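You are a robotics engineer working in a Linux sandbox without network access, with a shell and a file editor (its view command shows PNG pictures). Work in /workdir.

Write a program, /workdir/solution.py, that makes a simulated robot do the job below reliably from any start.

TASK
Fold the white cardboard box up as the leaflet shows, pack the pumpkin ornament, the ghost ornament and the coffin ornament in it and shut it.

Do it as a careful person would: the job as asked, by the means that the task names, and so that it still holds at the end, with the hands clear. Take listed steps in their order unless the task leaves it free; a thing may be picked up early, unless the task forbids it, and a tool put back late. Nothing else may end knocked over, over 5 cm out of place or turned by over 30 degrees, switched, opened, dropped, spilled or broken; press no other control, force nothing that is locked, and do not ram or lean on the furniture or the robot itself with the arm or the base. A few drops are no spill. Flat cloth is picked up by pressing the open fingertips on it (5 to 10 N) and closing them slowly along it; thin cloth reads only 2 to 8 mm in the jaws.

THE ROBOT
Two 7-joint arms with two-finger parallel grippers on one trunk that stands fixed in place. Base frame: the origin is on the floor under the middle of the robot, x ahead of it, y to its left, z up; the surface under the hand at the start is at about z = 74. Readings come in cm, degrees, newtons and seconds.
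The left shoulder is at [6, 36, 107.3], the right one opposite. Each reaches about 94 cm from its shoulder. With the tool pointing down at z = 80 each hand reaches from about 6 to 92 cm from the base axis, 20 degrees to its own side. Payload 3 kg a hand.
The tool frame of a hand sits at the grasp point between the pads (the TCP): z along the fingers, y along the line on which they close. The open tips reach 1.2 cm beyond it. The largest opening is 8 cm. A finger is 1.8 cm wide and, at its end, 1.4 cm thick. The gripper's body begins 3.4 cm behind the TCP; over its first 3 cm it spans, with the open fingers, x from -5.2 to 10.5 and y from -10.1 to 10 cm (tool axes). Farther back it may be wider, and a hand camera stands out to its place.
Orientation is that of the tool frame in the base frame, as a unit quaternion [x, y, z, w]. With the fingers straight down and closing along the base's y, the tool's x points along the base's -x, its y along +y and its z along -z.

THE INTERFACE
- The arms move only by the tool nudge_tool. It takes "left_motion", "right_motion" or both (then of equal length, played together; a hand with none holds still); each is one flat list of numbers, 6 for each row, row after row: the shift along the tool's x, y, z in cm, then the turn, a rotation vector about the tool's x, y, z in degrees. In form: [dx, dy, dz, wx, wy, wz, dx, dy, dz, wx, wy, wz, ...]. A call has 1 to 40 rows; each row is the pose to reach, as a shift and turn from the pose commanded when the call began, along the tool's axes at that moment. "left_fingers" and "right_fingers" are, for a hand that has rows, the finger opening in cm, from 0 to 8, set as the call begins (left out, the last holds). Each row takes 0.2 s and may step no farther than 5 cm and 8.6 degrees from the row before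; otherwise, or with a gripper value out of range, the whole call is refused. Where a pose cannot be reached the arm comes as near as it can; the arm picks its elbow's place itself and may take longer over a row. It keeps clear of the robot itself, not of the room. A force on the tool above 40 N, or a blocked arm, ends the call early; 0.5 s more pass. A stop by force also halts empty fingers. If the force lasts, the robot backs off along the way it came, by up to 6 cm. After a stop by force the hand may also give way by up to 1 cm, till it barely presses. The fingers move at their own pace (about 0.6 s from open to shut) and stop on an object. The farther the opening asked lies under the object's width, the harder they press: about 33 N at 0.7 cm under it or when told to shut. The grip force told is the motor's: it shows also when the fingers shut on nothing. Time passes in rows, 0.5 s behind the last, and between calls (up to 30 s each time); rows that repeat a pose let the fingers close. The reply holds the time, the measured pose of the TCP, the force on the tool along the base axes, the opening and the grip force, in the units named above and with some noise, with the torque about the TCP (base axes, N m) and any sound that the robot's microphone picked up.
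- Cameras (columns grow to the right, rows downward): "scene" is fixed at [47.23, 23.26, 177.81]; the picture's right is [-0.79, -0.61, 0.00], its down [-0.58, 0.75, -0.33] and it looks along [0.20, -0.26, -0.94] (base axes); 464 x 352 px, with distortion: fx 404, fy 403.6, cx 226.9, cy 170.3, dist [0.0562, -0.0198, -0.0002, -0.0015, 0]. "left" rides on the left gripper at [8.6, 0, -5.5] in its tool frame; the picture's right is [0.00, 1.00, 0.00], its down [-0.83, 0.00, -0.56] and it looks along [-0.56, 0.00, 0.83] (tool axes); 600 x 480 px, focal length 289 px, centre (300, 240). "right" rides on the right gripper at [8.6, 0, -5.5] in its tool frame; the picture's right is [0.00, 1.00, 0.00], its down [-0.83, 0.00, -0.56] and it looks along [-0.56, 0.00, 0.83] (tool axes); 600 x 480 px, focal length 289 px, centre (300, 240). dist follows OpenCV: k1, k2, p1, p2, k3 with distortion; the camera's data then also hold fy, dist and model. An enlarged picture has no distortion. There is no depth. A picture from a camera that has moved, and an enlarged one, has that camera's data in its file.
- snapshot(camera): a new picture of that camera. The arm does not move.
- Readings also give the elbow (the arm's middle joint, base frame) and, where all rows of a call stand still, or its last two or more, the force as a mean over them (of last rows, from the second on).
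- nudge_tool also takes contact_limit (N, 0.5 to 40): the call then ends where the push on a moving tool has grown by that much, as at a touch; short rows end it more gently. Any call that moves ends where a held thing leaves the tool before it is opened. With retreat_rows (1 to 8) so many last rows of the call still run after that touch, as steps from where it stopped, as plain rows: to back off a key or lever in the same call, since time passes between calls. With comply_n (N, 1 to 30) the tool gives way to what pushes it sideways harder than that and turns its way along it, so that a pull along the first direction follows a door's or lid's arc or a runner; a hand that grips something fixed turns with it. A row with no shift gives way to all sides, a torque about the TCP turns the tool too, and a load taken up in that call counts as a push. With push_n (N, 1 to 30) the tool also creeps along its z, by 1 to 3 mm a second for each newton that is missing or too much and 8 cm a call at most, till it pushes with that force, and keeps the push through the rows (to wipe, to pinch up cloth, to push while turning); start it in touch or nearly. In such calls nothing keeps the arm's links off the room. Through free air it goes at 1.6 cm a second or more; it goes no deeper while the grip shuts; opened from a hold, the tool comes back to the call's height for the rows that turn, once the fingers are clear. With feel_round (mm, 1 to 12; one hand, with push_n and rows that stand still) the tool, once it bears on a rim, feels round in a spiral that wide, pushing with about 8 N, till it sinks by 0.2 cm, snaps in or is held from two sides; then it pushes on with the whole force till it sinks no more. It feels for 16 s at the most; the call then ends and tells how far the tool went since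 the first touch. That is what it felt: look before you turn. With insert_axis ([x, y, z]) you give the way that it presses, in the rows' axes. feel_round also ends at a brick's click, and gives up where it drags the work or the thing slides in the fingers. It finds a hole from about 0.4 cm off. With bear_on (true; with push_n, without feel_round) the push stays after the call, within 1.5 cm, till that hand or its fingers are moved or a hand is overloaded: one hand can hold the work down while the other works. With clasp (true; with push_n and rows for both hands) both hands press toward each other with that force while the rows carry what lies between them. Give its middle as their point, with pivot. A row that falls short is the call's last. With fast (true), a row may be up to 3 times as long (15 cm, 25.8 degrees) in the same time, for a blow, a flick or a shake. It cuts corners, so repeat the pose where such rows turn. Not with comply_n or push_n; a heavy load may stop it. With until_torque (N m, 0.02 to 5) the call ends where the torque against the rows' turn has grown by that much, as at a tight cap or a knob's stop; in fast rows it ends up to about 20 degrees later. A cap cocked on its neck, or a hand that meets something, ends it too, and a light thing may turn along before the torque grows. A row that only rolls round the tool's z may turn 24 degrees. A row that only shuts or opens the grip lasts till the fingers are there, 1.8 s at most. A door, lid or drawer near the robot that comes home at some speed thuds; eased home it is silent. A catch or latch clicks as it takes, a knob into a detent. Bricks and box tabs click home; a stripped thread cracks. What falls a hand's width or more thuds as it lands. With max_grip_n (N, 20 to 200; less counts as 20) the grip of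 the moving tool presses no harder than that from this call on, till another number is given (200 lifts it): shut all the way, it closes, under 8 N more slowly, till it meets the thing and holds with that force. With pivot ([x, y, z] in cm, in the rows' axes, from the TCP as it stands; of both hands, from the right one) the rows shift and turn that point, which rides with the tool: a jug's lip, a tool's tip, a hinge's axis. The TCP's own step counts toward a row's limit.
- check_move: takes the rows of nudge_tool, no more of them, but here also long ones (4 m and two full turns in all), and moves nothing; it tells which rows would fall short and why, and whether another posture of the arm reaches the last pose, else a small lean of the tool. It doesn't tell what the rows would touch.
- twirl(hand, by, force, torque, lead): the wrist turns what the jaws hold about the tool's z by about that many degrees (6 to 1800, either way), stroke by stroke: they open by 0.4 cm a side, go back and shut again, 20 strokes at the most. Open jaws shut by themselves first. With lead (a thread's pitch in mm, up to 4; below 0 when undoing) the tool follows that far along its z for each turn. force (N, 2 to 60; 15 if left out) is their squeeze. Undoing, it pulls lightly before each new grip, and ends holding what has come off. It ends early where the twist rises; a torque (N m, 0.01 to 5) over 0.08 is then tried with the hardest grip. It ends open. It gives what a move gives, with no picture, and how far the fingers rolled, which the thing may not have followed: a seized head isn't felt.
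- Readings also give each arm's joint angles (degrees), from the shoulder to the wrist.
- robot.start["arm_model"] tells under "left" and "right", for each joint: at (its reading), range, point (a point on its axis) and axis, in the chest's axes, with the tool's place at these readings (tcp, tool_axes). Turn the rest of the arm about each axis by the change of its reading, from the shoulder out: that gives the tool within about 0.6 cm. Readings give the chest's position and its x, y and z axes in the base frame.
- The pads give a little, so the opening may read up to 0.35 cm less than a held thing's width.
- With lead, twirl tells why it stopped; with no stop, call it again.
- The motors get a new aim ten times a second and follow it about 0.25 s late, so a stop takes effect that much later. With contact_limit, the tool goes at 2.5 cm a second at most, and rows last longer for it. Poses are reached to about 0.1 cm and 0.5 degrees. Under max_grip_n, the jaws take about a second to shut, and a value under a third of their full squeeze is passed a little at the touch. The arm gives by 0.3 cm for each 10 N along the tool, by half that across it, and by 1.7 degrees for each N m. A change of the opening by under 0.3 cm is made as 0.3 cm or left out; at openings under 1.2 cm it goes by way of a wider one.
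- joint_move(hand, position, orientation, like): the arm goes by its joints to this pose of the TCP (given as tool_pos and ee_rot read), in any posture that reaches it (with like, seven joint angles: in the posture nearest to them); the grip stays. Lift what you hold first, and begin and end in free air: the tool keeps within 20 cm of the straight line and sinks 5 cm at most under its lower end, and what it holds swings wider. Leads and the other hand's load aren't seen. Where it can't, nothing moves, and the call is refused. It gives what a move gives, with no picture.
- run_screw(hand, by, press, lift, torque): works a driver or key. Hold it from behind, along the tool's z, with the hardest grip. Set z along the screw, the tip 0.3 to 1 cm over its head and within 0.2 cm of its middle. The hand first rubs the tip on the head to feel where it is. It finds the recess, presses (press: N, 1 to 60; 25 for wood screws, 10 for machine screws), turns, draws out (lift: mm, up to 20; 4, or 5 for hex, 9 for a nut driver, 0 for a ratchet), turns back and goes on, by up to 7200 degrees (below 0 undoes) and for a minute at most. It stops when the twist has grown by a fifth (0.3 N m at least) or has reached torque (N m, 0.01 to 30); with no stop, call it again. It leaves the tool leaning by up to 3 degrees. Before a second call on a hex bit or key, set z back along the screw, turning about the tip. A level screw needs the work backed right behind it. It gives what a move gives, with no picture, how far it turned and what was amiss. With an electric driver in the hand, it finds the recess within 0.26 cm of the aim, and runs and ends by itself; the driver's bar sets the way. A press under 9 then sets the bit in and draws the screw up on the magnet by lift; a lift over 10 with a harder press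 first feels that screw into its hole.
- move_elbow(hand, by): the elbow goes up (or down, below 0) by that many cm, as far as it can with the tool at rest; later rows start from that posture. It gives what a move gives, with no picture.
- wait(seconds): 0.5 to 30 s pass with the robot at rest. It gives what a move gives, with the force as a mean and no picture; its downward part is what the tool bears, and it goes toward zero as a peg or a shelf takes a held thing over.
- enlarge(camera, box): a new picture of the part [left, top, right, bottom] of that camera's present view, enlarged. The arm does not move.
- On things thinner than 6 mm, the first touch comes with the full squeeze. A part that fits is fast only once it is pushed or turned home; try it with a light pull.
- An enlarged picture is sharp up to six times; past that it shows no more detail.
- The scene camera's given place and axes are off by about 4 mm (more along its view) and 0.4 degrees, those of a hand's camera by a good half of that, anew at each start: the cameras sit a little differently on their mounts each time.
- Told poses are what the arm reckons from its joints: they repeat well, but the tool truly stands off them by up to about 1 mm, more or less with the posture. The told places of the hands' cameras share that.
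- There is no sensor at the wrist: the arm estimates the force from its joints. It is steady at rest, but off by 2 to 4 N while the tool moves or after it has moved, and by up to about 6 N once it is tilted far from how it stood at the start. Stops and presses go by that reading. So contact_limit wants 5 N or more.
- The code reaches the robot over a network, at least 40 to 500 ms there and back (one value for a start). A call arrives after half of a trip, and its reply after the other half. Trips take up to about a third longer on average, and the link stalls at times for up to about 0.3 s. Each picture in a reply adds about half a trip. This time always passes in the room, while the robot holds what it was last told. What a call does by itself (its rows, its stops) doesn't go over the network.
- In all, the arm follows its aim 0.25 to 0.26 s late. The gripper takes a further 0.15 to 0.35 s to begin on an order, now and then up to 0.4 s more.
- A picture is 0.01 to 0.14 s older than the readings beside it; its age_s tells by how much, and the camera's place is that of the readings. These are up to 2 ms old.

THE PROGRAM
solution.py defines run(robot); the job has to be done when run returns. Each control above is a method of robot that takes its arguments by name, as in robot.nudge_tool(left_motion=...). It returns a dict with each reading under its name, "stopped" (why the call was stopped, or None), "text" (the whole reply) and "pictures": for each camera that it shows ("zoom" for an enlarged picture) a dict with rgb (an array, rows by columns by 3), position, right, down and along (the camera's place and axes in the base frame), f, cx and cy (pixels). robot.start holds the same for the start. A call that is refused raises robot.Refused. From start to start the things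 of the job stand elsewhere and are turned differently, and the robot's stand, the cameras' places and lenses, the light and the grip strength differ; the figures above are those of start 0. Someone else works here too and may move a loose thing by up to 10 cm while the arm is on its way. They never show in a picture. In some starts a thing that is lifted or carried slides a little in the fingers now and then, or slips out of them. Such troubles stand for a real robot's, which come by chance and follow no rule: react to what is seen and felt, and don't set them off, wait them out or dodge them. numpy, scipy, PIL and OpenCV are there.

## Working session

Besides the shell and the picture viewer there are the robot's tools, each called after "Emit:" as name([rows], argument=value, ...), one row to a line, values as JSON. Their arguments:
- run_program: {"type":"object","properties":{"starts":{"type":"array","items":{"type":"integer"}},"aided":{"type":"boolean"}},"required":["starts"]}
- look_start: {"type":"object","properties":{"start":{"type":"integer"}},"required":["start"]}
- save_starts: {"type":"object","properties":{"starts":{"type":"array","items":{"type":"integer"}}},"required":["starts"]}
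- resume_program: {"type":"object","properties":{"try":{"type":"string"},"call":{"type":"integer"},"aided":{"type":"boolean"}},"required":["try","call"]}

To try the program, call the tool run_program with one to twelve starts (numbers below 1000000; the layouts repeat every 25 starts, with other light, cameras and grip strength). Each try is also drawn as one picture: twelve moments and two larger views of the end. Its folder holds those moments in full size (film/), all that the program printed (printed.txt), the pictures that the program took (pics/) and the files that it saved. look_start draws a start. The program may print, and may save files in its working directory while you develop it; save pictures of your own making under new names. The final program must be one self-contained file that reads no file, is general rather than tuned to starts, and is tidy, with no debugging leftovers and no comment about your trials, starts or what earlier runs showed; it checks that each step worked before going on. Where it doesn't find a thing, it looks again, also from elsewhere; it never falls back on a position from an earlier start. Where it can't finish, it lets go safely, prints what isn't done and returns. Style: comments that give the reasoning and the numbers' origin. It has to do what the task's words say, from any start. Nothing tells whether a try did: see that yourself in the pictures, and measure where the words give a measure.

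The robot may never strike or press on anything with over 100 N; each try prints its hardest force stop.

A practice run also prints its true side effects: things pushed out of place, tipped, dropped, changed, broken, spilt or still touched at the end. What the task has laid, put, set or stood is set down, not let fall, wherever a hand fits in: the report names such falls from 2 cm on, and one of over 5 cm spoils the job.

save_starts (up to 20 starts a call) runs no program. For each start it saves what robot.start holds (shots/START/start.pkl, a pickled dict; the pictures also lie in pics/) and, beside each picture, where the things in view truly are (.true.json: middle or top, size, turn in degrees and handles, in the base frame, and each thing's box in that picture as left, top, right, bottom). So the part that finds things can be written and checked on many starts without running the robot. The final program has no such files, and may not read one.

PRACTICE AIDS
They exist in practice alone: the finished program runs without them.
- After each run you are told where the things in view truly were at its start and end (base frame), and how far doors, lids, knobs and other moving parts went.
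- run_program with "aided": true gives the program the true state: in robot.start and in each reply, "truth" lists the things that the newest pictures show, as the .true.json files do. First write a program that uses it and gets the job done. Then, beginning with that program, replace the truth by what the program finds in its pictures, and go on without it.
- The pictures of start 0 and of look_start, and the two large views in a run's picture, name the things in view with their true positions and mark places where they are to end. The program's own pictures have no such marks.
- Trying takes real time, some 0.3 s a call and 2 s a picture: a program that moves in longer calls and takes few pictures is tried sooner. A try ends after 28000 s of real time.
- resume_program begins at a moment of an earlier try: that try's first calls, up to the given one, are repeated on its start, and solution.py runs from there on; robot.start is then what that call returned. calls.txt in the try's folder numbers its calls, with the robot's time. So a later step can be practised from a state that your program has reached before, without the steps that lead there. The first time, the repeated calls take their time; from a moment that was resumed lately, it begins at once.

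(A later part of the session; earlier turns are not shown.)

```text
truly, parts that move: white cardboard box right front ear turns from 90 (shut) to 0 (open) degrees: -0 at the start, -13.3 to 158.8 on the way, 89.6 at the end; white cardboard box front wall turns from 90 (shut) to 0 (open) degrees: -0 at the start, -0 to 90.6 on the way, 89.5 at the end; white cardboard box wall top turns from 90 (shut) to 0 (open) degrees: -0 at the start, -0 to 89.2 on the way, 89.2 at the end; white cardboard box right side turns from 90 (shut) to 0 (open) degrees: -0 at the start, -0 to 142.6 on the way, 89.5 at the end; white cardboard box inner wall turns from 90 (shut) to 0 (open) degrees: 0 at the start, 0 to 110.5 on the way, 91.3 at the end; white cardboard box lid flap turns from 90 (shut) to 0 (open) degrees: 0 at the start, 0 to 111.3 on the way, 83.9 at the end; white cardboard box left front ear turns from 90 (shut) to 0 (open) degrees: -0 at the start, -8.9 to 155.8 on the way, 89.6 at the end; white cardboard box right back ear turns from 90 (shut) to 0 (open) degrees: 0 at the start, -13.5 to 159.4 on the way, 89.4 at the end
The box is folded, packed and shut.

start 287: the program ran to its end; ended at 1233 s after 631 calls; force stops 0; side effects: none; picture: runs/082_start287/film.png
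truly, at the start (base frame, cm): white cardboard box middle [73.1, 16.3, 74.1], turned 151.0 degrees; pumpkin ornament middle [62.3, -21.7, 75.8], turned -99.0 degrees; white cardboard box inside top [73.0, 16.2, 74.3], turned 151.0 degrees; ghost ornament middle [70.8, -23.0, 75.8], turned -99.0 degrees; coffin ornament middle [79.4, -24.4, 75.8], turned -99.0 degrees; white cardboard box right side middle [64.2, 21.2, 74.1], turned to -0.0 degrees (shut 90.0, open 0.0); white cardboard box right back ear middle [59.2, 11.9, 74.1], turned to 0.0 degrees (shut 90.0, open 0.0); white cardboard box right front ear middle [69.4, 30.6, 74.1], turned to -0.0 degrees (shut 90.0, open 0.0); white cardboard box back wall middle [68.0, 7.0, 74.1], turned to -0.0 degrees (shut 90.0, open 0.0); white cardboard box right lid wing middle [55.0, 2.3, 74.1], turned to 0.0 degrees (shut 90.0, open 0.0); white cardboard box front wall middle [78.2, 25.7, 74.1], turned to -0.0 degrees (shut 90.0, open 0.0); white cardboard box wall top middle [79.6, 28.1, 74.1], turned to -0.0 degrees (shut 90.0, open 0.0); white cardboard box lid middle [63.1, -1.8, 74.1], turned to 0.0 degrees (shut 90.0, open 0.0); white cardboard box lid flap middle [58.5, -10.3, 74.1], turned to 0.0 degrees (shut 90.0, open 0.0); white cardboard box inner wall middle [80.9, 30.5, 74.1], turned to 0.0 degrees (shut 90.0, open 0.0); white cardboard box left side middle [82.0, 11.5, 74.1], turned to -0.0 degrees (shut 90.0, open 0.0)
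truly, at the end (base frame, cm): white cardboard box middle [60.8, 15.9, 74.1], turned -180.0 degrees; pumpkin ornament middle [64.0, 13.9, 75.2], turned -90.0 degrees; white cardboard box inside top [60.8, 15.7, 74.3], turned -180.0 degrees; ghost ornament middle [57.6, 13.4, 75.2], turned -90.0 degrees; coffin ornament middle [59.1, 18.7, 75.2], turned 1.0 degrees; white cardboard box wall top middle [60.8, 23.8, 79.1], turned to 89.8 degrees (shut 90.0, open 0.0); white cardboard box front wall middle [60.8, 24.1, 76.6], turned to 89.5 degrees (shut 90.0, open 0.0); white cardboard box inner wall middle [60.8, 23.4, 76.6], turned to 90.7 degrees (shut 90.0, open 0.0); white cardboard box right side middle [53.2, 15.9, 76.6], turned to 89.6 degrees (shut 90.0, open 0.0); white cardboard box right lid wing middle [53.8, 15.4, 76.9], turned to 94.4 degrees (shut 90.0, open 0.0); white cardboard box lid middle [60.8, 15.2, 78.8], turned to 94.6 degrees (shut 90.0, open 0.0); folded orange t-shirt middle [70.6, 54.6, 77.1], turned -89.0 degrees; folded orange t-shirt middle [71.6, 55.0, 75.0], turned -91.0 degrees; white cardboard box right back ear middle [55.9, 8.0, 76.6], turned to 89.4 degrees (shut 90.0, open 0.0)
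truly, parts that move: white cardboard box right side turns from 90 (shut) to 0 (open) degrees: -0 at the start, -0 to 143.2 on the way, 89.6 at the end; white cardboard box right back ear turns from 90 (shut) to 0 (open) degrees: 0 at the start, -14.9 to 157.8 on the way, 89.4 at the end; white cardboard box right front ear turns from 90 (shut) to 0 (open) degrees: -0 at the start, -14.7 to 158.8 on the way, 89.6 at the end; white cardboard box back wall turns from 90 (shut) to 0 (open) degrees: -0 at the start, -1.7 to 90.5 on the way, 87.6 at the end; white cardboard box right lid wing turns from 90 (shut) to 0 (open) degrees: 0 at the start, 0 to 161.4 on the way, 94.4 at the end; white cardboard box front wall turns from 90 (shut) to 0 (open) degrees: -0 at the start, -0 to 90.6 on the way, 89.5 at the end; white cardboard box wall top turns from 90 (shut) to 0 (open) degrees: -0 at the start, -0 to 89.8 on the way, 89.8 at the end; white cardboard box lid turns from 90 (shut) to 0 (open) degrees: 0 at the start, -3.4 to 94.6 on the way, 94.6 at the end
The box is folded, packed and shut.

start 289: the program ran to its end; ended at 1269 s after 628 calls; force stops 0; side effects: none; picture: runs/082_start289/film.png
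truly, at the start (base frame, cm): white cardboard box middle [65.5, 20.1, 74.1], turned 170.0 degrees; pumpkin ornament middle [63.8, -20.9, 75.8], turned -84.0 degrees; white cardboard box inside top [65.5, 19.9, 74.3], turned 170.0 degrees; ghost ornament middle [72.4, -20.0, 75.8], turned -84.0 degrees; coffin ornament middle [81.1, -19.1, 75.8], turned -84.0 degrees; white cardboard box front wall middle [67.5, 30.5, 74.1], turned to -0.0 degrees (shut 90.0, open 0.0); pumpkin lid middle [78.6, -36.5, 77.7], turned -90.0 degrees; white cardboard box left side middle [75.5, 18.2, 74.1], turned to -0.0 degrees (shut 90.0, open 0.0); white cardboard box right side middle [55.6, 21.9, 74.1], turned to -0.0 degrees (shut 90.0, open 0.0); white cardboard box wall top middle [68.0, 33.3, 74.1], turned to -0.0 degrees (shut 90.0, open 0.0); ornament board middle [72.4, -20.0, 74.4], turned -84.0 degrees; white cardboard box left front ear middle [77.4, 28.8, 74.1], turned to -0.0 degrees (shut 90.0, open 0.0); white cardboard box right front ear middle [57.6, 32.5, 74.1], turned to -0.0 degrees (shut 90.0, open 0.0); white cardboard box back wall middle [63.6, 9.6, 74.1], turned to -0.0 degrees (shut 90.0, open 0.0); white cardboard box inner wall middle [68.5, 36.0, 74.1], turned to 0.0 degrees (shut 90.0, open 0.0); white cardboard box left back ear middle [73.6, 7.9, 74.1], turned to 0.0 degrees (shut 90.0, open 0.0)
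truly, at the end (base frame, cm): white cardboard box middle [59.2, 17.5, 74.1], turned -180.0 degrees; pumpkin ornament middle [62.2, 15.5, 75.2], turned -91.0 degrees; white cardboard box inside top [59.2, 17.3, 74.3], turned -180.0 degrees; ghost ornament middle [55.8, 15.1, 75.2], turned -88.0 degrees; coffin ornament middle [57.4, 20.3, 75.2], turned 2.0 degrees; white cardboard box wall top middle [59.2, 25.3, 79.0], turned to 91.3 degrees (shut 90.0, open 0.0); white cardboard box front wall middle [59.2, 25.6, 76.6], turned to 89.5 degrees (shut 90.0, open 0.0); white cardboard box inner wall middle [59.2, 25.0, 76.6], turned to 89.2 degrees (shut 90.0, open 0.0); white cardboard box right side middle [51.5, 17.4, 76.6], turned to 89.5 degrees (shut 90.0, open 0.0); white cardboard box right lid wing middle [52.1, 17.0, 76.9], turned to 94.4 degrees (shut 90.0, open 0.0); white cardboard box lid middle [59.2, 16.7, 78.8], turned to 94.3 degrees (shut 90.0, open 0.0); folded orange t-shirt middle [70.6, 54.5, 77.1], turned -89.0 degrees; white cardboard box right back ear middle [54.3, 9.6, 76.6], turned to 89.4 degrees (shut 90.0, open 0.0); white cardboard box left lid wing middle [66.3, 17.0, 76.9], turned to 94.3 degrees (shut 90.0, open 0.0); white cardboard box left side middle [66.9, 17.5, 76.6], turned to 89.5 degrees (shut 90.0, open 0.0)
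truly, parts that move: white cardboard box front wall turns from 90 (shut) to 0 (open) degrees: -0 at the start, -0 to 90.6 on the way, 89.5 at the end; white cardboard box left side turns from 90 (shut) to 0 (open) degrees: -0 at the start, -0 to 141.8 on the way, 89.5 at the end; white cardboard box right side turns from 90 (shut) to 0 (open) degrees: -0 at the start, -0 to 143.2 on the way, 89.5 at the end; white cardboard box wall top turns from 90 (shut) to 0 (open) degrees: -0 at the start, -0 to 97.9 on the way, 91.3 at the end; white cardboard box left front ear turns from 90 (shut) to 0 (open) degrees: -0 at the start, -11.7 to 157.4 on the way, 89.6 at the end; white cardboard box right front ear turns from 90 (shut) to 0 (open) degrees: -0 at the start, -14.6 to 158 on the way, 89.6 at the end; white cardboard box back wall turns from 90 (shut) to 0 (open) degrees: -0 at the start, -0.7 to 90.5 on the way, 87.6 at the end; white cardboard box inner wall turns from 90 (shut) to 0 (open) degrees: 0 at the start, 0 to 106.6 on the way, 89.2 at the end
The box is folded, packed and shut.

start 290: the program ran to its end; ended at 1336 s after 691 calls; force stops 0; side effects: none; picture: runs/082_start290/film.png
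truly, at the start (base frame, cm): white cardboard box middle [65.0, 12.5, 74.1], turned 157.0 degrees; pumpkin ornament middle [60.4, -24.2, 75.8], turned -86.0 degrees; white cardboard box inside top [64.9, 12.4, 74.3], turned 157.0 degrees; ghost ornament middle [69.0, -23.6, 75.8], turned -86.0 degrees; coffin ornament middle [77.8, -23.0, 75.8], turned -86.0 degrees; white cardboard box lid flap middle [52.9, -15.3, 74.1], turned to 0.0 degrees (shut 90.0, open 0.0); white cardboard box right side middle [55.7, 16.6, 74.1], turned to -0.0 degrees (shut 90.0, open 0.0); white cardboard box right front ear middle [60.0, 26.4, 74.1], turned to -0.0 degrees (shut 90.0, open 0.0); white cardboard box right back ear middle [51.5, 6.9, 74.1], turned to 0.0 degrees (shut 90.0, open 0.0); ornament board middle [69.0, -23.6, 74.4], turned -86.0 degrees; white cardboard box lid middle [56.7, -6.5, 74.1], turned to -0.0 degrees (shut 90.0, open 0.0); white cardboard box front wall middle [69.2, 22.3, 74.1], turned to -0.0 degrees (shut 90.0, open 0.0); white cardboard box back wall middle [60.7, 2.8, 74.1], turned to -0.0 degrees (shut 90.0, open 0.0); white cardboard box right lid wing middle [48.2, -3.2, 74.1], turned to 0.0 degrees (shut 90.0, open 0.0); white cardboard box left lid wing middle [64.9, -10.4, 74.1], turned to 0.0 degrees (shut 90.0, open 0.0); white cardboard box wall top middle [70.3, 24.8, 74.1], turned to -0.0 degrees (shut 90.0, open 0.0)
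truly, at the end (base frame, cm): white cardboard box middle [62.4, 14.0, 74.1], turned -180.0 degrees; pumpkin ornament middle [65.5, 12.0, 75.2], turned -87.0 degrees; white cardboard box inside top [62.4, 13.8, 74.3], turned -180.0 degrees; ghost ornament middle [59.0, 11.5, 75.2], turned -90.0 degrees; coffin ornament middle [60.7, 17.0, 75.2], turned 1.0 degrees; white cardboard box wall top middle [62.3, 21.8, 79.1], turned to 90.5 degrees (shut 90.0, open 0.0); white cardboard box front wall middle [62.3, 22.2, 76.6], turned to 89.5 degrees (shut 90.0, open 0.0); white cardboard box inner wall middle [62.3, 21.5, 76.6], turned to 90.1 degrees (shut 90.0, open 0.0); white cardboard box right side middle [54.7, 14.0, 76.6], turned to 89.6 degrees (shut 90.0, open 0.0); white cardboard box right lid wing middle [55.3, 13.5, 76.9], turned to 95.2 degrees (shut 90.0, open 0.0); white cardboard box lid middle [62.4, 13.3, 78.8], turned to 94.6 degrees (shut 90.0, open 0.0); ornament board middle [69.0, -23.7, 74.4], turned -86.0 degrees
truly, parts that move: white cardboard box lid flap turns from 90 (shut) to 0 (open) degrees: 0 at the start, -12.8 to 109 on the way, 83.5 at the end; white cardboard box right side turns from 90 (shut) to 0 (open) degrees: -0 at the start, -0 to 144.3 on the way, 89.6 at the end; white cardboard box right front ear turns from 90 (shut) to 0 (open) degrees: -0 at the start, -17.9 to 160.3 on the way, 89.6 at the end; white cardboard box right back ear turns from 90 (shut) to 0 (open) degrees: 0 at the start, -18.2 to 159.4 on the way, 89.4 at the end; white cardboard box lid turns from 90 (shut) to 0 (open) degrees: -0 at the start, -3.5 to 94.6 on the way, 94.6 at the end; white cardboard box front wall turns from 90 (shut) to 0 (open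) degrees: -0 at the start, -0 to 90.6 on the way, 89.5 at the end; white cardboard box back wall turns from 90 (shut) to 0 (open) degrees: -0 at the start, -1.6 to 90.5 on the way, 87.6 at the end; white cardboard box right lid wing turns from 90 (shut) to 0 (open) degrees: 0 at the start, 0 to 163.4 on the way, 95.2 at the end
Trying to pack the coffin: the fingers did not get the coffin
The box is folded, packed and shut.

start 291: the program ran to its end; ended at 1263 s after 633 calls; force stops 0; side effects: none; picture: runs/082_start291/film.png
truly, at the start (base frame, cm): white cardboard box middle [68.6, 11.3, 74.1], turned 147.0 degrees; pumpkin ornament middle [81.3, -22.3, 75.8], turned 97.0 degrees; white cardboard box inside top [68.5, 11.1, 74.3], turned 147.0 degrees; ghost ornament middle [72.8, -23.3, 75.8], turned 97.0 degrees; coffin ornament middle [64.0, -24.3, 75.8], turned 97.0 degrees; white cardboard box right front ear middle [66.0, 25.8, 74.1], turned to -0.0 degrees (shut 90.0, open 0.0); white cardboard box right side middle [60.2, 16.8, 74.1], turned to -0.0 degrees (shut 90.0, open 0.0); white cardboard box front wall middle [74.4, 20.2, 74.1], turned to -0.0 degrees (shut 90.0, open 0.0); white cardboard box right back ear middle [54.4, 7.9, 74.1], turned to 0.0 degrees (shut 90.0, open 0.0); white cardboard box wall top middle [76.0, 22.5, 74.1], turned to -0.0 degrees (shut 90.0, open 0.0); white cardboard box inner wall middle [77.5, 24.8, 74.1], turned to 0.0 degrees (shut 90.0, open 0.0); ornament board middle [72.8, -23.3, 74.4], turned 97.0 degrees; white cardboard box lid flap middle [52.1, -14.2, 74.1], turned to 0.0 degrees (shut 90.0, open 0.0); white cardboard box back wall middle [62.8, 2.4, 74.1], turned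 to -0.0 degrees (shut 90.0, open 0.0); pumpkin lid middle [78.6, -36.5, 77.7], turned -90.0 degrees; white cardboard box left lid wing middle [64.8, -11.3, 74.1], turned to 0.0 degrees (shut 90.0, open 0.0)
truly, at the end (base frame, cm): white cardboard box middle [62.6, 13.8, 74.1], turned -180.0 degrees; pumpkin ornament middle [65.9, 12.0, 75.2], turned 89.0 degrees; white cardboard box inside top [62.6, 13.7, 74.3], turned -180.0 degrees; ghost ornament middle [59.5, 11.5, 75.2], turned 89.0 degrees; coffin ornament middle [60.8, 17.1, 75.2], turned 180.0 degrees; white cardboard box wall top middle [62.6, 21.7, 79.0], turned to 91.0 degrees (shut 90.0, open 0.0); white cardboard box front wall middle [62.6, 22.0, 76.6], turned to 89.5 degrees (shut 90.0, open 0.0); white cardboard box inner wall middle [62.6, 21.4, 76.6], turned to 89.5 degrees (shut 90.0, open 0.0); white cardboard box right side middle [54.9, 13.8, 76.6], turned to 89.5 degrees (shut 90.0, open 0.0); white cardboard box right lid wing middle [55.5, 13.4, 76.9], turned to 92.1 degrees (shut 90.0, open 0.0); folded orange t-shirt middle [70.6, 54.5, 77.1], turned -89.0 degrees; white cardboard box lid middle [62.6, 13.1, 78.8], turned to 94.2 degrees (shut 90.0, open 0.0); folded orange t-shirt middle [71.6, 54.9, 75.0], turned -91.0 degrees
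truly, parts that move: white cardboard box right front ear turns from 90 (shut) to 0 (open) degrees: -0 at the start, -13.7 to 160.3 on the way, 89.6 at the end; white cardboard box right side turns from 90 (shut) to 0 (open) degrees: -0 at the start, -0 to 142.8 on the way, 89.5 at the end; white cardboard box front wall turns from 90 (shut) to 0 (open) degrees: -0 at the start, -0 to 90.6 on the way, 89.5 at the end; white cardboard box right back ear turns from 90 (shut) to 0 (open) degrees: 0 at the start, -14 to 159.8 on the way, 89.5 at the end; white cardboard box wall top turns from 90 (shut) to 0 (open) degrees: -0 at the start, -0 to 91 on the way, 91 at the end; white cardboard box inner wall turns from 90 (shut) to 0 (open) degrees: 0 at the start, 0 to 110.2 on the way, 89.5 at the end; white cardboard box lid flap turns from 90 (shut) to 0 (open) degrees: 0 at the start, 0 to 109.1 on the way, 84 at the end; white cardboard box back wall turns from 90 (shut) to 0 (open) degrees: -0 at the start, -0.3 to 90.5 on the way, 87.5 at the end
The box is folded, packed and shut.

start 292: the program ran to its end; ended at 913 s after 453 calls; force stops 3, the hardest at 48 N; side effects: none; picture: runs/082_start292/film.png
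truly, at the start (base frame, cm): white cardboard box middle [64.8, 13.9, 74.1], turned -149.0 degrees; pumpkin ornament middle [78.5, -32.6, 75.8], turned 77.0 degrees; white cardboard box inside top [64.9, 13.7, 74.3], turned -149.0 degrees; ghost ornament middle [70.1, -30.7, 75.8], turned 77.0 degrees; coffin ornament middle [61.6, -28.7, 75.8], turned 77.0 degrees; ornament board middle [70.1, -30.7, 74.4], turned 77.0 degrees; white cardboard box front wall middle [59.2, 22.9, 74.1], turned to -0.0 degrees (shut 90.0, open 0.0); white cardboard box right lid wing middle [68.0, -8.8, 74.1], turned to 0.0 degrees (shut 90.0, open 0.0); white cardboard box wall top middle [57.8, 25.3, 74.1], turned to -0.0 degrees (shut 90.0, open 0.0); white cardboard box left front ear middle [67.8, 28.3, 74.1], turned to -0.0 degrees (shut 90.0, open 0.0); white cardboard box left side middle [73.4, 19.2, 74.1], turned to -0.0 degrees (shut 90.0, open 0.0); white cardboard box inner wall middle [56.3, 27.7, 74.1], turned to 0.0 degrees (shut 90.0, open 0.0); white cardboard box right front ear middle [50.5, 17.8, 74.1], turned to -0.0 degrees (shut 90.0, open 0.0); white cardboard box right side middle [56.1, 8.6, 74.1], turned to -0.0 degrees (shut 90.0, open 0.0); white cardboard box right back ear middle [61.7, -0.4, 74.1], turned to 0.0 degrees (shut 90.0, open 0.0); pumpkin lid middle [78.6, -46.5, 77.7], turned -90.0 degrees
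truly, at the end (base frame, cm): white cardboard box middle [60.6, 27.3, 74.1], turned -179.0 degrees; pumpkin ornament middle [78.5, -32.6, 75.8], turned 77.0 degrees; white cardboard box inside top [60.6, 27.1, 74.3], turned -179.0 degrees; ghost ornament middle [70.1, -30.7, 75.8], turned 77.0 degrees; coffin ornament middle [61.6, -28.7, 75.8], turned 77.0 degrees; white cardboard box wall top middle [60.5, 35.1, 79.1], turned to 85.4 degrees (shut 90.0, open 0.0); white cardboard box front wall middle [60.5, 35.4, 76.6], turned to 89.4 degrees (shut 90.0, open 0.0); white cardboard box inner wall middle [60.5, 34.7, 76.7], turned to 93.8 degrees (shut 90.0, open 0.0); white cardboard box right front ear middle [55.8, 35.0, 76.6], turned to 89.6 degrees (shut 90.0, open 0.0); folded orange t-shirt middle [70.9, 45.2, 77.1], turned -91.0 degrees; folded orange t-shirt middle [71.7, 45.1, 75.0], turned -92.0 degrees; white cardboard box left side middle [68.3, 27.4, 76.6], turned to 89.1 degrees (shut 90.0, open 0.0); white cardboard box right side middle [52.9, 27.2, 76.6], turned to 89.1 degrees (shut 90.0, open 0.0); white cardboard box left back ear middle [65.7, 19.5, 76.6], turned to 90.0 degrees (shut 90.0, open 0.0); white cardboard box right back ear middle [55.8, 19.4, 76.6], turned to 90.2 degrees (shut 90.0, open 0.0); white cardboard box back wall middle [60.8, 17.1, 75.6], turned to 36.8 degrees (shut 90.0, open 0.0)
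truly, parts that move: white cardboard box front wall turns from 90 (shut) to 0 (open) degrees: -0 at the start, -0.1 to 90.6 on the way, 89.4 at the end; white cardboard box right lid wing turns from 90 (shut) to 0 (open) degrees: 0 at the start, 0 to 0 on the way, 0 at the end; white cardboard box wall top turns from 90 (shut) to 0 (open) degrees: -0 at the start, -0 to 88.9 on the way, 85.4 at the end; white cardboard box left front ear turns from 90 (shut) to 0 (open) degrees: -0 at the start, -11 to 157.1 on the way, 89.6 at the end; white cardboard box left side turns from 90 (shut) to 0 (open) degrees: -0 at the start, -0 to 141.5 on the way, 89.1 at the end; white cardboard box inner wall turns from 90 (shut) to 0 (open) degrees: 0 at the start, 0 to 109.7 on the way, 93.8 at the end; white cardboard box right front ear turns from 90 (shut) to 0 (open) degrees: -0 at the start, -14.8 to 158.6 on the way, 89.6 at the end; white cardboard box right side turns from 90 (shut) to 0 (open) degrees: -0 at the start, -0 to 143.3 on the way, 89.1 at the end
Trying to raise the back wall: the right hand fell short of a pose
Trying to raise the back wall: stopped in row 4 (left hand): the force on the tool passed its limit at 42 N (the readings are from after the stop); the commanded pose is now the measured one
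Trying to raise the back wall: stopped in row 4 (left hand): the force on the tool passed its limit at 48 N (the readings are from after the stop); the commanded pose is now the measured one
Trying to raise the back wall: stopped in row 4 (left hand): the force on the tool passed its limit at 46 N (the readings are from after the stop); the commanded pose is now the measured one
Not done: raise the back wall; lay the lid back; fold the flap and the wings; pack the pumpkin; pack the ghost; pack the coffin; shut the lid; take the hands away

start 294: the program ran to its end; ended at 1346 s after 629 calls; force stops 0; side effects: none; picture: runs/082_start294/film.png
truly, at the start (base frame, cm): white cardboard box middle [69.5, 10.5, 74.1], turned 146.0 degrees; pumpkin ornament middle [55.3, -29.2, 75.8], turned -79.0 degrees; white cardboard box inside top [69.4, 10.3, 74.3], turned 146.0 degrees; ghost ornament middle [63.7, -27.6, 75.8], turned -79.0 degrees; coffin ornament middle [72.3, -25.9, 75.8], turned -79.0 degrees; ornament board middle [63.7, -27.6, 74.4], turned -79.0 degrees; white cardboard box right side middle [61.1, 16.1, 74.1], turned to -0.0 degrees (shut 90.0, open 0.0); white cardboard box lid flap middle [52.8, -14.8, 74.1], turned to 0.0 degrees (shut 90.0, open 0.0); white cardboard box right back ear middle [55.3, 7.2, 74.1], turned to 0.0 degrees (shut 90.0, open 0.0); white cardboard box right front ear middle [67.0, 25.0, 74.1], turned to -0.0 degrees (shut 90.0, open 0.0); white cardboard box left lid wing middle [65.5, -12.1, 74.1], turned to 0.0 degrees (shut 90.0, open 0.0); white cardboard box back wall middle [63.7, 1.6, 74.1], turned to -0.0 degrees (shut 90.0, open 0.0); white cardboard box front wall middle [75.4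, 19.3, 74.1], turned to -0.0 degrees (shut 90.0, open 0.0); white cardboard box lid middle [58.1, -6.8, 74.1], turned to -0.0 degrees (shut 90.0, open 0.0); white cardboard box wall top middle [76.9, 21.7, 74.1], turned to -0.0 degrees (shut 90.0, open 0.0); white cardboard box inner wall middle [78.5, 24.0, 74.1], turned to 0.0 degrees (shut 90.0, open 0.0)
truly, at the end (base frame, cm): white cardboard box middle [63.4, 12.0, 74.1], turned -180.0 degrees; pumpkin ornament middle [66.4, 10.3, 75.2], turned -87.0 degrees; white cardboard box inside top [63.4, 11.8, 74.3], turned -180.0 degrees; ghost ornament middle [60.0, 9.6, 75.2], turned -90.0 degrees; coffin ornament middle [61.5, 15.0, 75.2], turned -1.0 degrees; ornament board middle [63.7, -27.6, 74.4], turned -79.0 degrees; white cardboard box wall top middle [63.4, 19.8, 79.0], turned to 91.5 degrees (shut 90.0, open 0.0); white cardboard box front wall middle [63.4, 20.2, 76.6], turned to 89.5 degrees (shut 90.0, open 0.0); folded orange t-shirt middle [70.6, 49.6, 77.1], turned -89.0 degrees; white cardboard box inner wall middle [63.4, 19.5, 76.6], turned to 89.0 degrees (shut 90.0, open 0.0); white cardboard box right side middle [55.8, 12.0, 76.6], turned to 89.6 degrees (shut 90.0, open 0.0); white cardboard box right lid wing middle [56.4, 11.5, 76.9], turned to 94.8 degrees (shut 90.0, open 0.0); folded orange t-shirt middle [71.6, 50.0, 75.0], turned -91.0 degrees; white cardboard box lid middle [63.4, 11.3, 78.8], turned to 94.4 degrees (shut 90.0, open 0.0)
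truly, parts that move: white cardboard box right side turns from 90 (shut) to 0 (open) degrees: -0 at the start, -0 to 142.9 on the way, 89.6 at the end; white cardboard box lid flap turns from 90 (shut) to 0 (open) degrees: 0 at the start, -12.8 to 111.1 on the way, 83.7 at the end; white cardboard box right back ear turns from 90 (shut) to 0 (open) degrees: 0 at the start, -14.2 to 157.1 on the way, 89.5 at the end; white cardboard box right front ear turns from 90 (shut) to 0 (open) degrees: -0 at the start, -14 to 158.6 on the way, 89.6 at the end; white cardboard box left lid wing turns from 90 (shut) to 0 (open) degrees: 0 at the start, 0 to 163.9 on the way, 95.1 at the end; white cardboard box back wall turns from 90 (shut) to 0 (open) degrees: -0 at the start, -0.4 to 90.5 on the way, 87.6 at the end; white cardboard box front wall turns from 90 (shut) to 0 (open) degrees: -0 at the start, -0 to 90.6 on the way, 89.5 at the end; white cardboard box lid turns from 90 (shut) to 0 (open) degrees: -0 at the start, -3.3 to 94.4 on the way, 94.4 at the end
The box is folded, packed and shut.

start 295: the program ran to its end; ended at 1161 s after 623 calls; force stops 0; side effects: none; picture: runs/082_start295/film.png
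truly, at the start (base frame, cm): white cardboard box middle [68.1, 6.1, 74.1], turned 43.0 degrees; pumpkin ornament middle [78.6, -20.7, 75.8], turned 91.0 degrees; white cardboard box inside top [68.0, 6.2, 74.3], turned 43.0 degrees; ghost ornament middle [70.0, -20.9, 75.8], turned 91.0 degrees; coffin ornament middle [61.2, -21.0, 75.8], turned 91.0 degrees; white cardboard box left lid wing middle [47.1, 15.2, 74.1], turned to 0.0 degrees (shut 90.0, open 0.0); white cardboard box left back ear middle [53.5, 6.9, 74.1], turned to 0.0 degrees (shut 90.0, open 0.0); white cardboard box lid middle [53.9, 21.2, 74.1], turned to -0.0 degrees (shut 90.0, open 0.0); white cardboard box back wall middle [60.8, 13.8, 74.1], turned to -0.0 degrees (shut 90.0, open 0.0); white cardboard box lid flap middle [47.3, 28.2, 74.1], turned to -0.0 degrees (shut 90.0, open 0.0); white cardboard box left side middle [60.7, -0.9, 74.1], turned to 0.0 degrees (shut 90.0, open 0.0); white cardboard box right lid wing middle [60.3, 27.6, 74.1], turned to 0.0 degrees (shut 90.0, open 0.0); white cardboard box right back ear middle [68.2, 20.7, 74.1], turned to 0.0 degrees (shut 90.0, open 0.0); white cardboard box right side middle [75.5, 13.0, 74.1], turned to -0.0 degrees (shut 90.0, open 0.0); ornament board middle [70.0, -20.9, 74.4], turned 91.0 degrees; white cardboard box left front ear middle [68.1, -8.7, 74.1], turned to -0.0 degrees (shut 90.0, open 0.0)
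truly, at the end (base frame, cm): white cardboard box middle [63.8, -3.6, 74.1], turned 0.0 degrees; white cardboard box inside top [63.8, -3.4, 74.3], turned 0.0 degrees; folded orange t-shirt middle [70.6, 54.6, 77.1], turned -89.0 degrees; folded orange t-shirt middle [71.6, 55.0, 75.0], turned -91.0 degrees; white cardboard box wall top middle [63.8, -11.4, 79.0], turned to 91.2 degrees (shut 90.0, open 0.0)
truly, parts that move: white cardboard box left lid wing turns from 90 (shut) to 0 (open) degrees: 0 at the start, 0 to 163 on the way, 94.4 at the end; white cardboard box left back ear turns from 90 (shut) to 0 (open) degrees: 0 at the start, -12.6 to 158.9 on the way, 89.4 at the end; white cardboard box lid turns from 90 (shut) to 0 (open) degrees: -0 at the start, -3.4 to 93.9 on the way, 93.9 at the end; white cardboard box back wall turns from 90 (shut) to 0 (open) degrees: -0 at the start, -0.5 to 90.5 on the way, 87.5 at the end; white cardboard box lid flap turns from 90 (shut) to 0 (open) degrees: -0 at the start, -0 to 111 on the way, 84.4 at the end; white cardboard box left side turns from 90 (shut) to 0 (open) degrees: 0 at the start, 0 to 142.2 on the way, 89.4 at the end; white cardboard box right lid wing turns from 90 (shut) to 0 (open) degrees: 0 at the start, 0 to 165.5 on the way, 95.9 at the end; white cardboard box right back ear turns from 90 (shut) to 0 (open) degrees: 0 at the start, -12.8 to 157.4 on the way, 89.4 at the end
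The box is folded, packed and shut.

start 297: the program ran to its end; ended at 1186 s after 631 calls; force stops 0; side effects: none; picture: runs/082_start297/film.png
truly, at the start (base frame, cm): white cardboard box middle [71.0, 11.6, 74.1], turned 18.0 degrees; pumpkin ornament middle [64.0, -24.3, 75.8], turned -68.0 degrees; white cardboard box inside top [70.9, 11.8, 74.3], turned 18.0 degrees; ghost ornament middle [72.0, -21.2, 75.8], turned -68.0 degrees; coffin ornament middle [80.2, -18.0, 75.8], turned -68.0 degrees; white cardboard box left back ear middle [58.0, 18.4, 74.1], turned to 0.0 degrees (shut 90.0, open 0.0); white cardboard box left side middle [61.4, 8.4, 74.1], turned to -0.0 degrees (shut 90.0, open 0.0); white cardboard box back wall middle [67.6, 21.7, 74.1], turned to -0.0 degrees (shut 90.0, open 0.0); white cardboard box left lid wing middle [55.7, 28.7, 74.1], turned to 0.0 degrees (shut 90.0, open 0.0); white cardboard box left front ear middle [64.8, -1.8, 74.1], turned to -0.0 degrees (shut 90.0, open 0.0); white cardboard box lid middle [64.4, 31.3, 74.1], turned to 0.0 degrees (shut 90.0, open 0.0); ornament board middle [72.0, -21.2, 74.4], turned -68.0 degrees; white cardboard box front wall middle [74.3, 1.5, 74.1], turned to -0.0 degrees (shut 90.0, open 0.0); white cardboard box right back ear middle [77.2, 24.8, 74.1], turned to 0.0 degrees (shut 90.0, open 0.0); white cardboard box right side middle [80.6, 14.8, 74.1], turned to -0.0 degrees (shut 90.0, open 0.0); white cardboard box wall top middle [75.2, -1.1, 74.1], turned to -0.0 degrees (shut 90.0, open 0.0)
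truly, at the end (base frame, cm): white cardboard box middle [63.6, -2.7, 74.1], turned 0.0 degrees; white cardboard box inside top [63.6, -2.5, 74.3], turned 0.0 degrees; folded orange t-shirt middle [70.6, 54.5, 77.1], turned -89.0 degrees; folded orange t-shirt middle [71.6, 54.9, 75.0], turned -91.0 degrees
truly, parts that move: white cardboard box left back ear turns from 90 (shut) to 0 (open) degrees: 0 at the start, -16.1 to 158.7 on the way, 89.5 at the end; white cardboard box left side turns from 90 (shut) to 0 (open) degrees: -0 at the start, -0 to 143.5 on the way, 89.5 at the end; white cardboard box back wall turns from 90 (shut) to 0 (open) degrees: -0 at the start, -0.3 to 90.5 on the way, 87.6 at the end; white cardboard box left lid wing turns from 90 (shut) to 0 (open) degrees: 0 at the start, 0 to 161.6 on the way, 93.8 at the end; white cardboard box left front ear turns from 90 (shut) to 0 (open) degrees: -0 at the start, -15.5 to 156.8 on the way, 89.6 at the end; white cardboard box lid turns from 90 (shut) to 0 (open) degrees: 0 at the start, -3.4 to 94.2 on the way, 94.2 at the end; white cardboard box front wall turns from 90 (shut) to 0 (open) degrees: -0 at the start, -0.1 to 90.6 on the way, 89.5 at the end; white cardboard box right back ear turns from 90 (shut) to 0 (open) degrees: 0 at the start, -12.1 to 159.2 on the way, 89.4 at the end
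The box is folded, packed and shut.

start 313: the program ran to its end; ended at 1286 s after 619 calls; force stops 0; side effects: none; picture: runs/082_start313/film.png
truly, at the start (base frame, cm): white cardboard box middle [71.7, 7.2, 74.1], turned 0.0 degrees; pumpkin ornament middle [60.6, -19.1, 75.8], turned -83.0 degrees; white cardboard box inside top [71.7, 7.4, 74.3], turned 0.0 degrees; ghost ornament middle [69.2, -18.1, 75.8], turned -83.0 degrees; coffin ornament middle [77.9, -17.0, 75.8], turned -83.0 degrees; white cardboard box left back ear middle [61.5, 17.7, 74.1], turned to 0.0 degrees (shut 90.0, open 0.0); white cardboard box left side middle [61.6, 7.1, 74.1], turned to -0.0 degrees (shut 90.0, open 0.0); white cardboard box back wall middle [71.6, 17.8, 74.1], turned to -0.0 degrees (shut 90.0, open 0.0); white cardboard box left lid wing middle [62.4, 28.2, 74.1], turned to 0.0 degrees (shut 90.0, open 0.0); white cardboard box lid middle [71.5, 27.9, 74.1], turned to 0.0 degrees (shut 90.0, open 0.0); ornament board middle [69.2, -18.1, 74.4], turned -83.0 degrees; white cardboard box right back ear middle [81.7, 17.9, 74.1], turned to 0.0 degrees (shut 90.0, open 0.0); white cardboard box left front ear middle [61.7, -3.6, 74.1], turned to -0.0 degrees (shut 90.0, open 0.0); white cardboard box right lid wing middle [80.6, 28.3, 74.1], turned to 0.0 degrees (shut 90.0, open 0.0); pumpkin lid middle [78.6, -36.5, 77.7], turned -90.0 degrees; white cardboard box lid flap middle [71.4, 37.6, 74.1], turned to 0.0 degrees (shut 90.0, open 0.0)
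truly, at the end (base frame, cm): white cardboard box middle [63.7, 0.4, 74.1], turned 1.0 degrees; white cardboard box inside top [63.7, 0.5, 74.3], turned 1.0 degrees; folded orange t-shirt middle [70.6, 54.5, 77.1], turned -89.0 degrees; folded orange t-shirt middle [71.6, 54.9, 75.0], turned -91.0 degrees
truly, parts that move: white cardboard box left back ear turns from 90 (shut) to 0 (open) degrees: 0 at the start, -14.8 to 159.7 on the way, 89.4 at the end; white cardboard box left side turns from 90 (shut) to 0 (open) degrees: -0 at the start, -0 to 143.2 on the way, 89.5 at the end; white cardboard box back wall turns from 90 (shut) to 0 (open) degrees: -0 at the start, -0.4 to 90.5 on the way, 87.6 at the end; white cardboard box left lid wing turns from 90 (shut) to 0 (open) degrees: 0 at the start, 0 to 159.8 on the way, 92.3 at the end; white cardboard box lid turns from 90 (shut) to 0 (open) degrees: 0 at the start, -3.3 to 94.3 on the way, 94.3 at the end; white cardboard box right back ear turns from 90 (shut) to 0 (open) degrees: 0 at the start, -10.6 to 157 on the way, 89.4 at the end; white cardboard box left front ear turns from 90 (shut) to 0 (open) degrees: -0 at the start, -14.6 to 159.8 on the way, 89.6 at the end; white cardboard box right lid wing turns from 90 (shut) to 0 (open) degrees: 0 at the start, 0 to 162.8 on the way, 94.1 at the end
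The box is folded, packed and shut.
```

```bash
cd /workdir && cat runs/082_start292/printed.txt; ls runs/082_start292 runs/082_start292/pics | head -100; sed -n 335,460p runs/082_start292/calls.txt | cut -c1-220
```

```text
Trying to raise the back wall: the right hand fell short of a pose
Trying to raise the back wall: stopped in row 4 (left hand): the force on the tool passed its limit at 42 N (the readings are from after the stop); the commanded pose is now the measured one
Trying to raise the back wall: stopped in row 4 (left hand): the force on the tool passed its limit at 48 N (the readings are from after the stop); the commanded pose is now the measured one
Trying to raise the back wall: stopped in row 4 (left hand): the force on the tool passed its limit at 46 N (the readings are from after the stop); the commanded pose is now the measured one
Not done: raise the back wall; lay the lid back; fold the flap and the wings; pack the pumpkin; pack the ghost; pack the coffin; shut the lid; take the hands away
runs/082_start292:
calls.txt
film
film.png
pics
printed.txt
solution.py

runs/082_start292/pics:
000_left.json
000_left.png
000_right.json
000_right.png
000_scene.json
000_scene.png
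013_left.json
013_left.png
022_right.json
022_right.png
031_left.json
031_left.png
035_left.json
035_left.png
039_left.json
039_left.png
048_right.json
048_right.png
052_right.json
052_right.png
056_right.json
056_right.png
076_right.json
076_right.png
108_right.json
108_right.png
131_left.json
131_left.png
148_left.json
148_left.png
171_left.json
171_left.png
194_right.json
194_right.png
215_right.json
215_right.png
229_left.json
229_left.png
250_left.json
250_left.png
272_left.json
272_left.png
296_left.json
296_left.png
325_left.json
325_left.png
347_left.json
347_left.png
378_left.json
378_left.png
385_right.json
385_right.png
392_left.json
392_left.png
400_right.json
400_right.png
425_left.json
425_left.png
432_right.json
432_right.png
439_left.json
439_left.png
447_right.json
447_right.png
472_left.json
472_left.png
479_right.json
479_right.png
486_left.json
486_left.png
493_right.json
493_right.png
335 701.0 s wait
336 701.2 s snapshot
337 703.5 s nudge_tool
338 704.6 s nudge_tool
339 706.5 s nudge_tool
340 707.4 s joint_move
341 710.1 s nudge_tool
342 711.3 s wait
343 711.5 s snapshot
344 713.0 s nudge_tool
345 713.9 s nudge_tool
346 715.7 s nudge_tool
347 716.6 s joint_move
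348 720.2 s nudge_tool
349 721.4 s wait
350 721.6 s snapshot
351 725.3 s nudge_tool
352 727.2 s nudge_tool
353 729.8 s nudge_tool
354 731.8 s joint_move
355 740.4 s nudge_tool
356 741.3 s nudge_tool
357 742.5 s nudge_tool
358 744.6 s nudge_tool
359 746.0 s nudge_tool
360 747.8 s nudge_tool
361 749.5 s nudge_tool
362 751.1 s nudge_tool
363 754.0 s nudge_tool
364 755.8 s nudge_tool
365 756.7 s nudge_tool
366 758.5 s nudge_tool
367 759.5 s joint_move
368 760.5 s nudge_tool
369 761.4 s nudge_tool
370 762.2 s nudge_tool
371 763.1 s joint_move
372 766.4 s nudge_tool
373 767.6 s wait
374 767.7 s snapshot
375 770.8 s nudge_tool
376 772.0 s nudge_tool
377 774.0 s nudge_tool
378 775.0 s joint_move
379 777.5 s nudge_tool
380 778.6 s wait
381 778.8 s snapshot
382 781.1 s nudge_tool
383 782.2 s nudge_tool
384 784.2 s nudge_tool
385 785.0 s joint_move
386 788.8 s nudge_tool
387 789.9 s wait
388 790.1 s snapshot
389 792.6 s nudge_tool
390 793.4 s nudge_tool
391 795.3 s nudge_tool
392 796.1 s joint_move
393 799.9 s nudge_tool
394 801.0 s wait
395 801.2 s snapshot
396 805.0 s nudge_tool
397 806.9 s nudge_tool
398 808.8 s nudge_tool
399 809.6 s joint_move
400 820.6 s nudge_tool
401 821.4 s nudge_tool
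402 822.7 s nudge_tool
403 824.8 s nudge_tool
404 826.3 s nudge_tool
405 828.0 s nudge_tool
406 829.8 s nudge_tool
407 831.5 s nudge_tool
408 834.1 s nudge_tool
409 835.8 s nudge_tool
410 836.7 s nudge_tool
411 838.5 s nudge_tool
412 839.5 s joint_move
413 840.5 s nudge_tool
414 841.4 s nudge_tool
415 842.2 s nudge_tool
416 843.1 s joint_move
417 846.3 s nudge_tool
418 847.5 s wait
419 847.6 s snapshot
420 850.7 s nudge_tool
421 851.6 s nudge_tool
422 853.5 s nudge_tool
423 854.4 s joint_move
424 857.0 s nudge_tool
425 858.2 s wait
426 858.3 s snapshot
427 860.7 s nudge_tool
428 861.5 s nudge_tool
429 863.4 s nudge_tool
430 864.3 s joint_move
431 868.0 s nudge_tool
432 869.1 s wait
433 869.4 s snapshot
434 871.9 s nudge_tool
435 872.7 s nudge_tool
436 874.6 s nudge_tool
437 875.4 s joint_move
438 879.1 s nudge_tool
439 880.2 s wait
440 880.4 s snapshot
441 884.1 s nudge_tool
442 886.0 s nudge_tool
443 887.9 s nudge_tool
444 888.8 s joint_move
445 899.5 s nudge_tool
446 900.4 s nudge_tool
447 901.6 s nudge_tool
448 903.7 s nudge_tool
449 905.1 s nudge_tool
450 907.0 s nudge_tool
451 908.8 s nudge_tool
452 910.5 s nudge_tool
453 913.1 s nudge_tool
```

View /workdir/runs/082_start292/film.png

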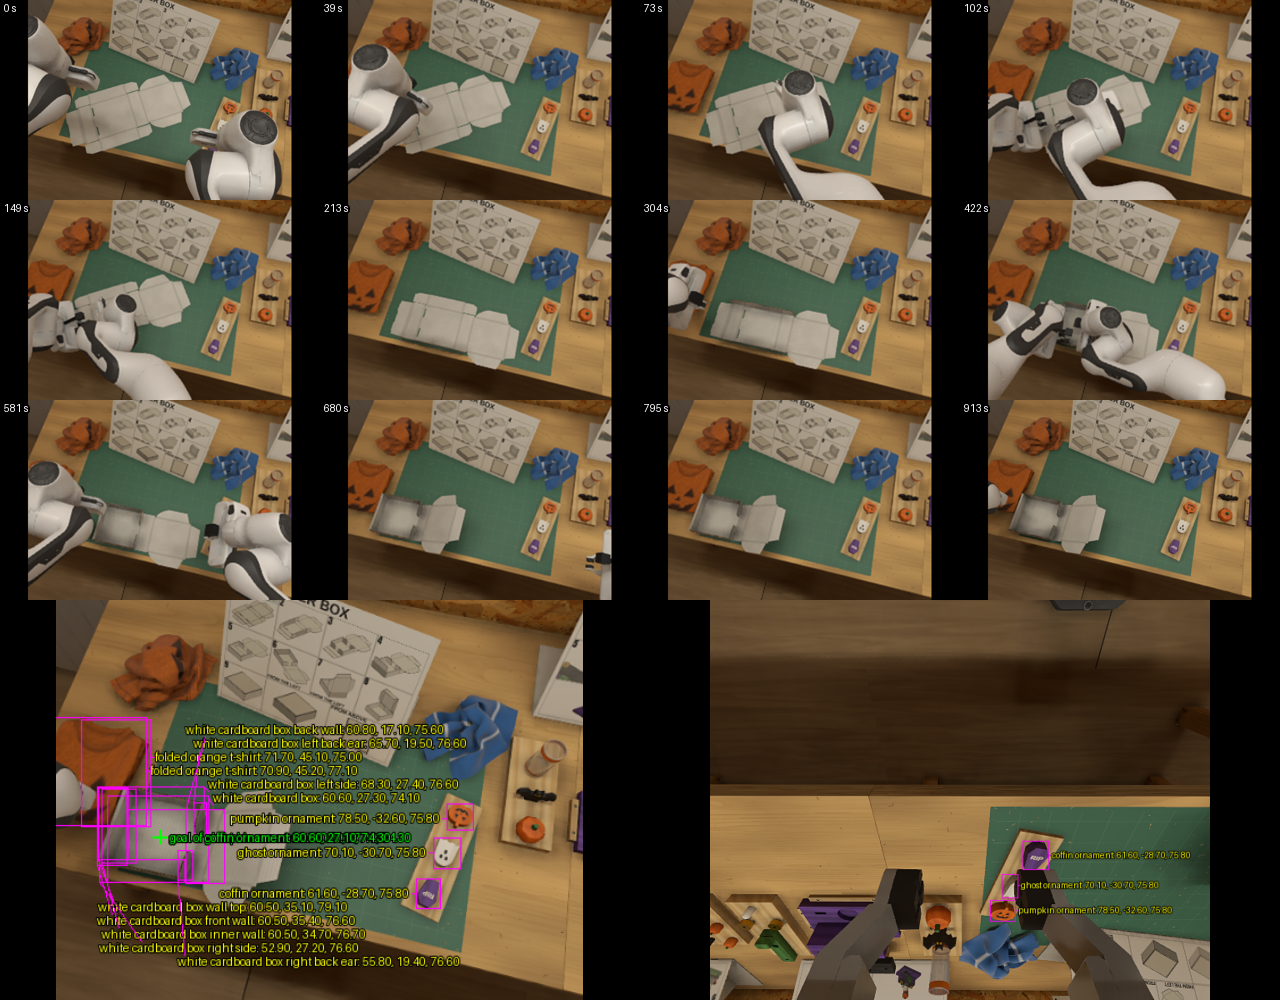

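```bash
cd /workdir && cat build.py; ls . src; cat src/*dev* 2>/dev/null | head -200; sed -n 285,336p runs/082_start292/calls.txt | cut -c1-120
```

```text
"""build.py final | build.py [try key] [HELP=1] [UNTIL=key] [MAXFAIL=n] [VERBOSE=0]"""
import sys,glob,json
src=''.join(open(f).read() for f in sorted(glob.glob('/workdir/src/*.py')))
args=[a for a in sys.argv[1:] if '=' not in a]; opt=dict(HELP=0,UNTIL=None,MAXFAIL=3,VERBOSE=1,TRACED='',STATE=None,N0=0,MID='',KEY='',BOX='')
for a in sys.argv[1:]:
    if '=' in a: k,v=a.split('=',1); opt[k]=int(v) if v.isdigit() else v
if args==['final']: open('/workdir/solution.py','w').write(src); sys.exit()
if args:
    d=glob.glob(f'/workdir/runs/{args[0]}*')[0]; S=[json.loads(l) for l in open(d+'/state.jsonl')]
    S=[s for s in S if s['key'].startswith(args[1]) or str(s['n'])==args[1]][0]; opt['STATE']=S; opt['N0']=opt['N0'] or S['n']
    print('resume',d.split('/')[-1],'call',S['n'],S['key'],'t',S['t'],[l.strip() for l in open(d+'/calls.txt') if l.split()[0]==str(S['n'])])
open('/workdir/solution.py','w').write(src+'\n'+''.join(f'{k} = {v!r}\n' for k,v in opt.items())+open('/workdir/dev.py').read())
.:
build.py
check.py
clr.py
dev.py
dry.py
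e1.py
e10.py
e11.py
e12.py
e13.py
e14.py
e15.py
e16.py
e17.py
e18.py
e19.py
e2.py
e20.py
e21.py
e22.py
e23.py
e24.py
e25.py
e25_ok.py
e3.py
e4.py
e5.py
e6.py
e7.py
e8.py
e9.py
ed.py
geo.py
last.sh
lib0.py
lib1.py
lib2.py
lib3.py
lint.py
lk.py
log.txt
mk.py
mont.py
o1.py
o2.py
o3.py
old_vision.py
ortho.py
p1.py
p2.py
p3.py
p4.py
p5.py
p6.py
p7.py
p8.py
p9.py
pics
qq.py
rep.py
runs
shots
solution.py
src
src_055
src_058
src_061
src_064
src_067
src_081
start0
t1.py
t10.py
t11.py
t12.py
t13.py
t14.py
t15.py
t16.py
t17.py
t18.py
t19.py
t2.py
t20.py
t21.out
t21.py
t22.py
t23.py
t24.py
t25.py
t26.py
t27.py
t28.py
t29.py
t3.py
t30.py
t31.py
t32.py
t33.py
t4.py
t5.py
t6.py
t7.py
t8.py
t9.py
v
vis.py
x1.py
x2.py
x3.py
x4.py
x5.py

src:
a_model.py
b_vision.py
c_motion.py
d_look.py
e_job.py
285 598.1 s nudge_tool
286 599.5 s nudge_tool
287 602.0 s nudge_tool
288 603.9 s nudge_tool
289 606.9 s nudge_tool
290 608.2 s nudge_tool
291 610.2 s nudge_tool
292 611.7 s nudge_tool
293 614.0 s nudge_tool
294 618.4 s nudge_tool
295 620.3 s nudge_tool
296 621.4 s nudge_tool
297 623.0 s nudge_tool
298 626.1 s nudge_tool
299 627.2 s wait
300 627.4 s snapshot
301 629.1 s nudge_tool
302 630.1 s nudge_tool
303 635.9 s nudge_tool
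304 637.5 s nudge_tool
305 640.6 s nudge_tool
306 641.8 s nudge_tool
307 643.9 s nudge_tool
308 645.3 s nudge_tool
309 647.4 s nudge_tool
310 650.1 s nudge_tool
311 651.3 s nudge_tool
312 654.2 s nudge_tool
313 656.8 s nudge_tool
314 662.0 s nudge_tool
315 663.7 s nudge_tool
316 665.2 s nudge_tool
317 667.0 s nudge_tool
318 669.7 s nudge_tool
319 671.4 s nudge_tool
320 672.2 s nudge_tool
321 674.1 s nudge_tool
322 675.0 s joint_move
323 679.8 s nudge_tool
324 683.9 s nudge_tool
325 685.7 s nudge_tool
326 687.4 s joint_move
327 689.9 s nudge_tool
328 691.0 s wait
329 691.2 s snapshot
330 693.5 s nudge_tool
331 694.6 s nudge_tool
332 696.5 s nudge_tool
333 697.4 s joint_move
334 699.9 s nudge_tool
335 701.0 s wait
336 701.2 s snapshot
```

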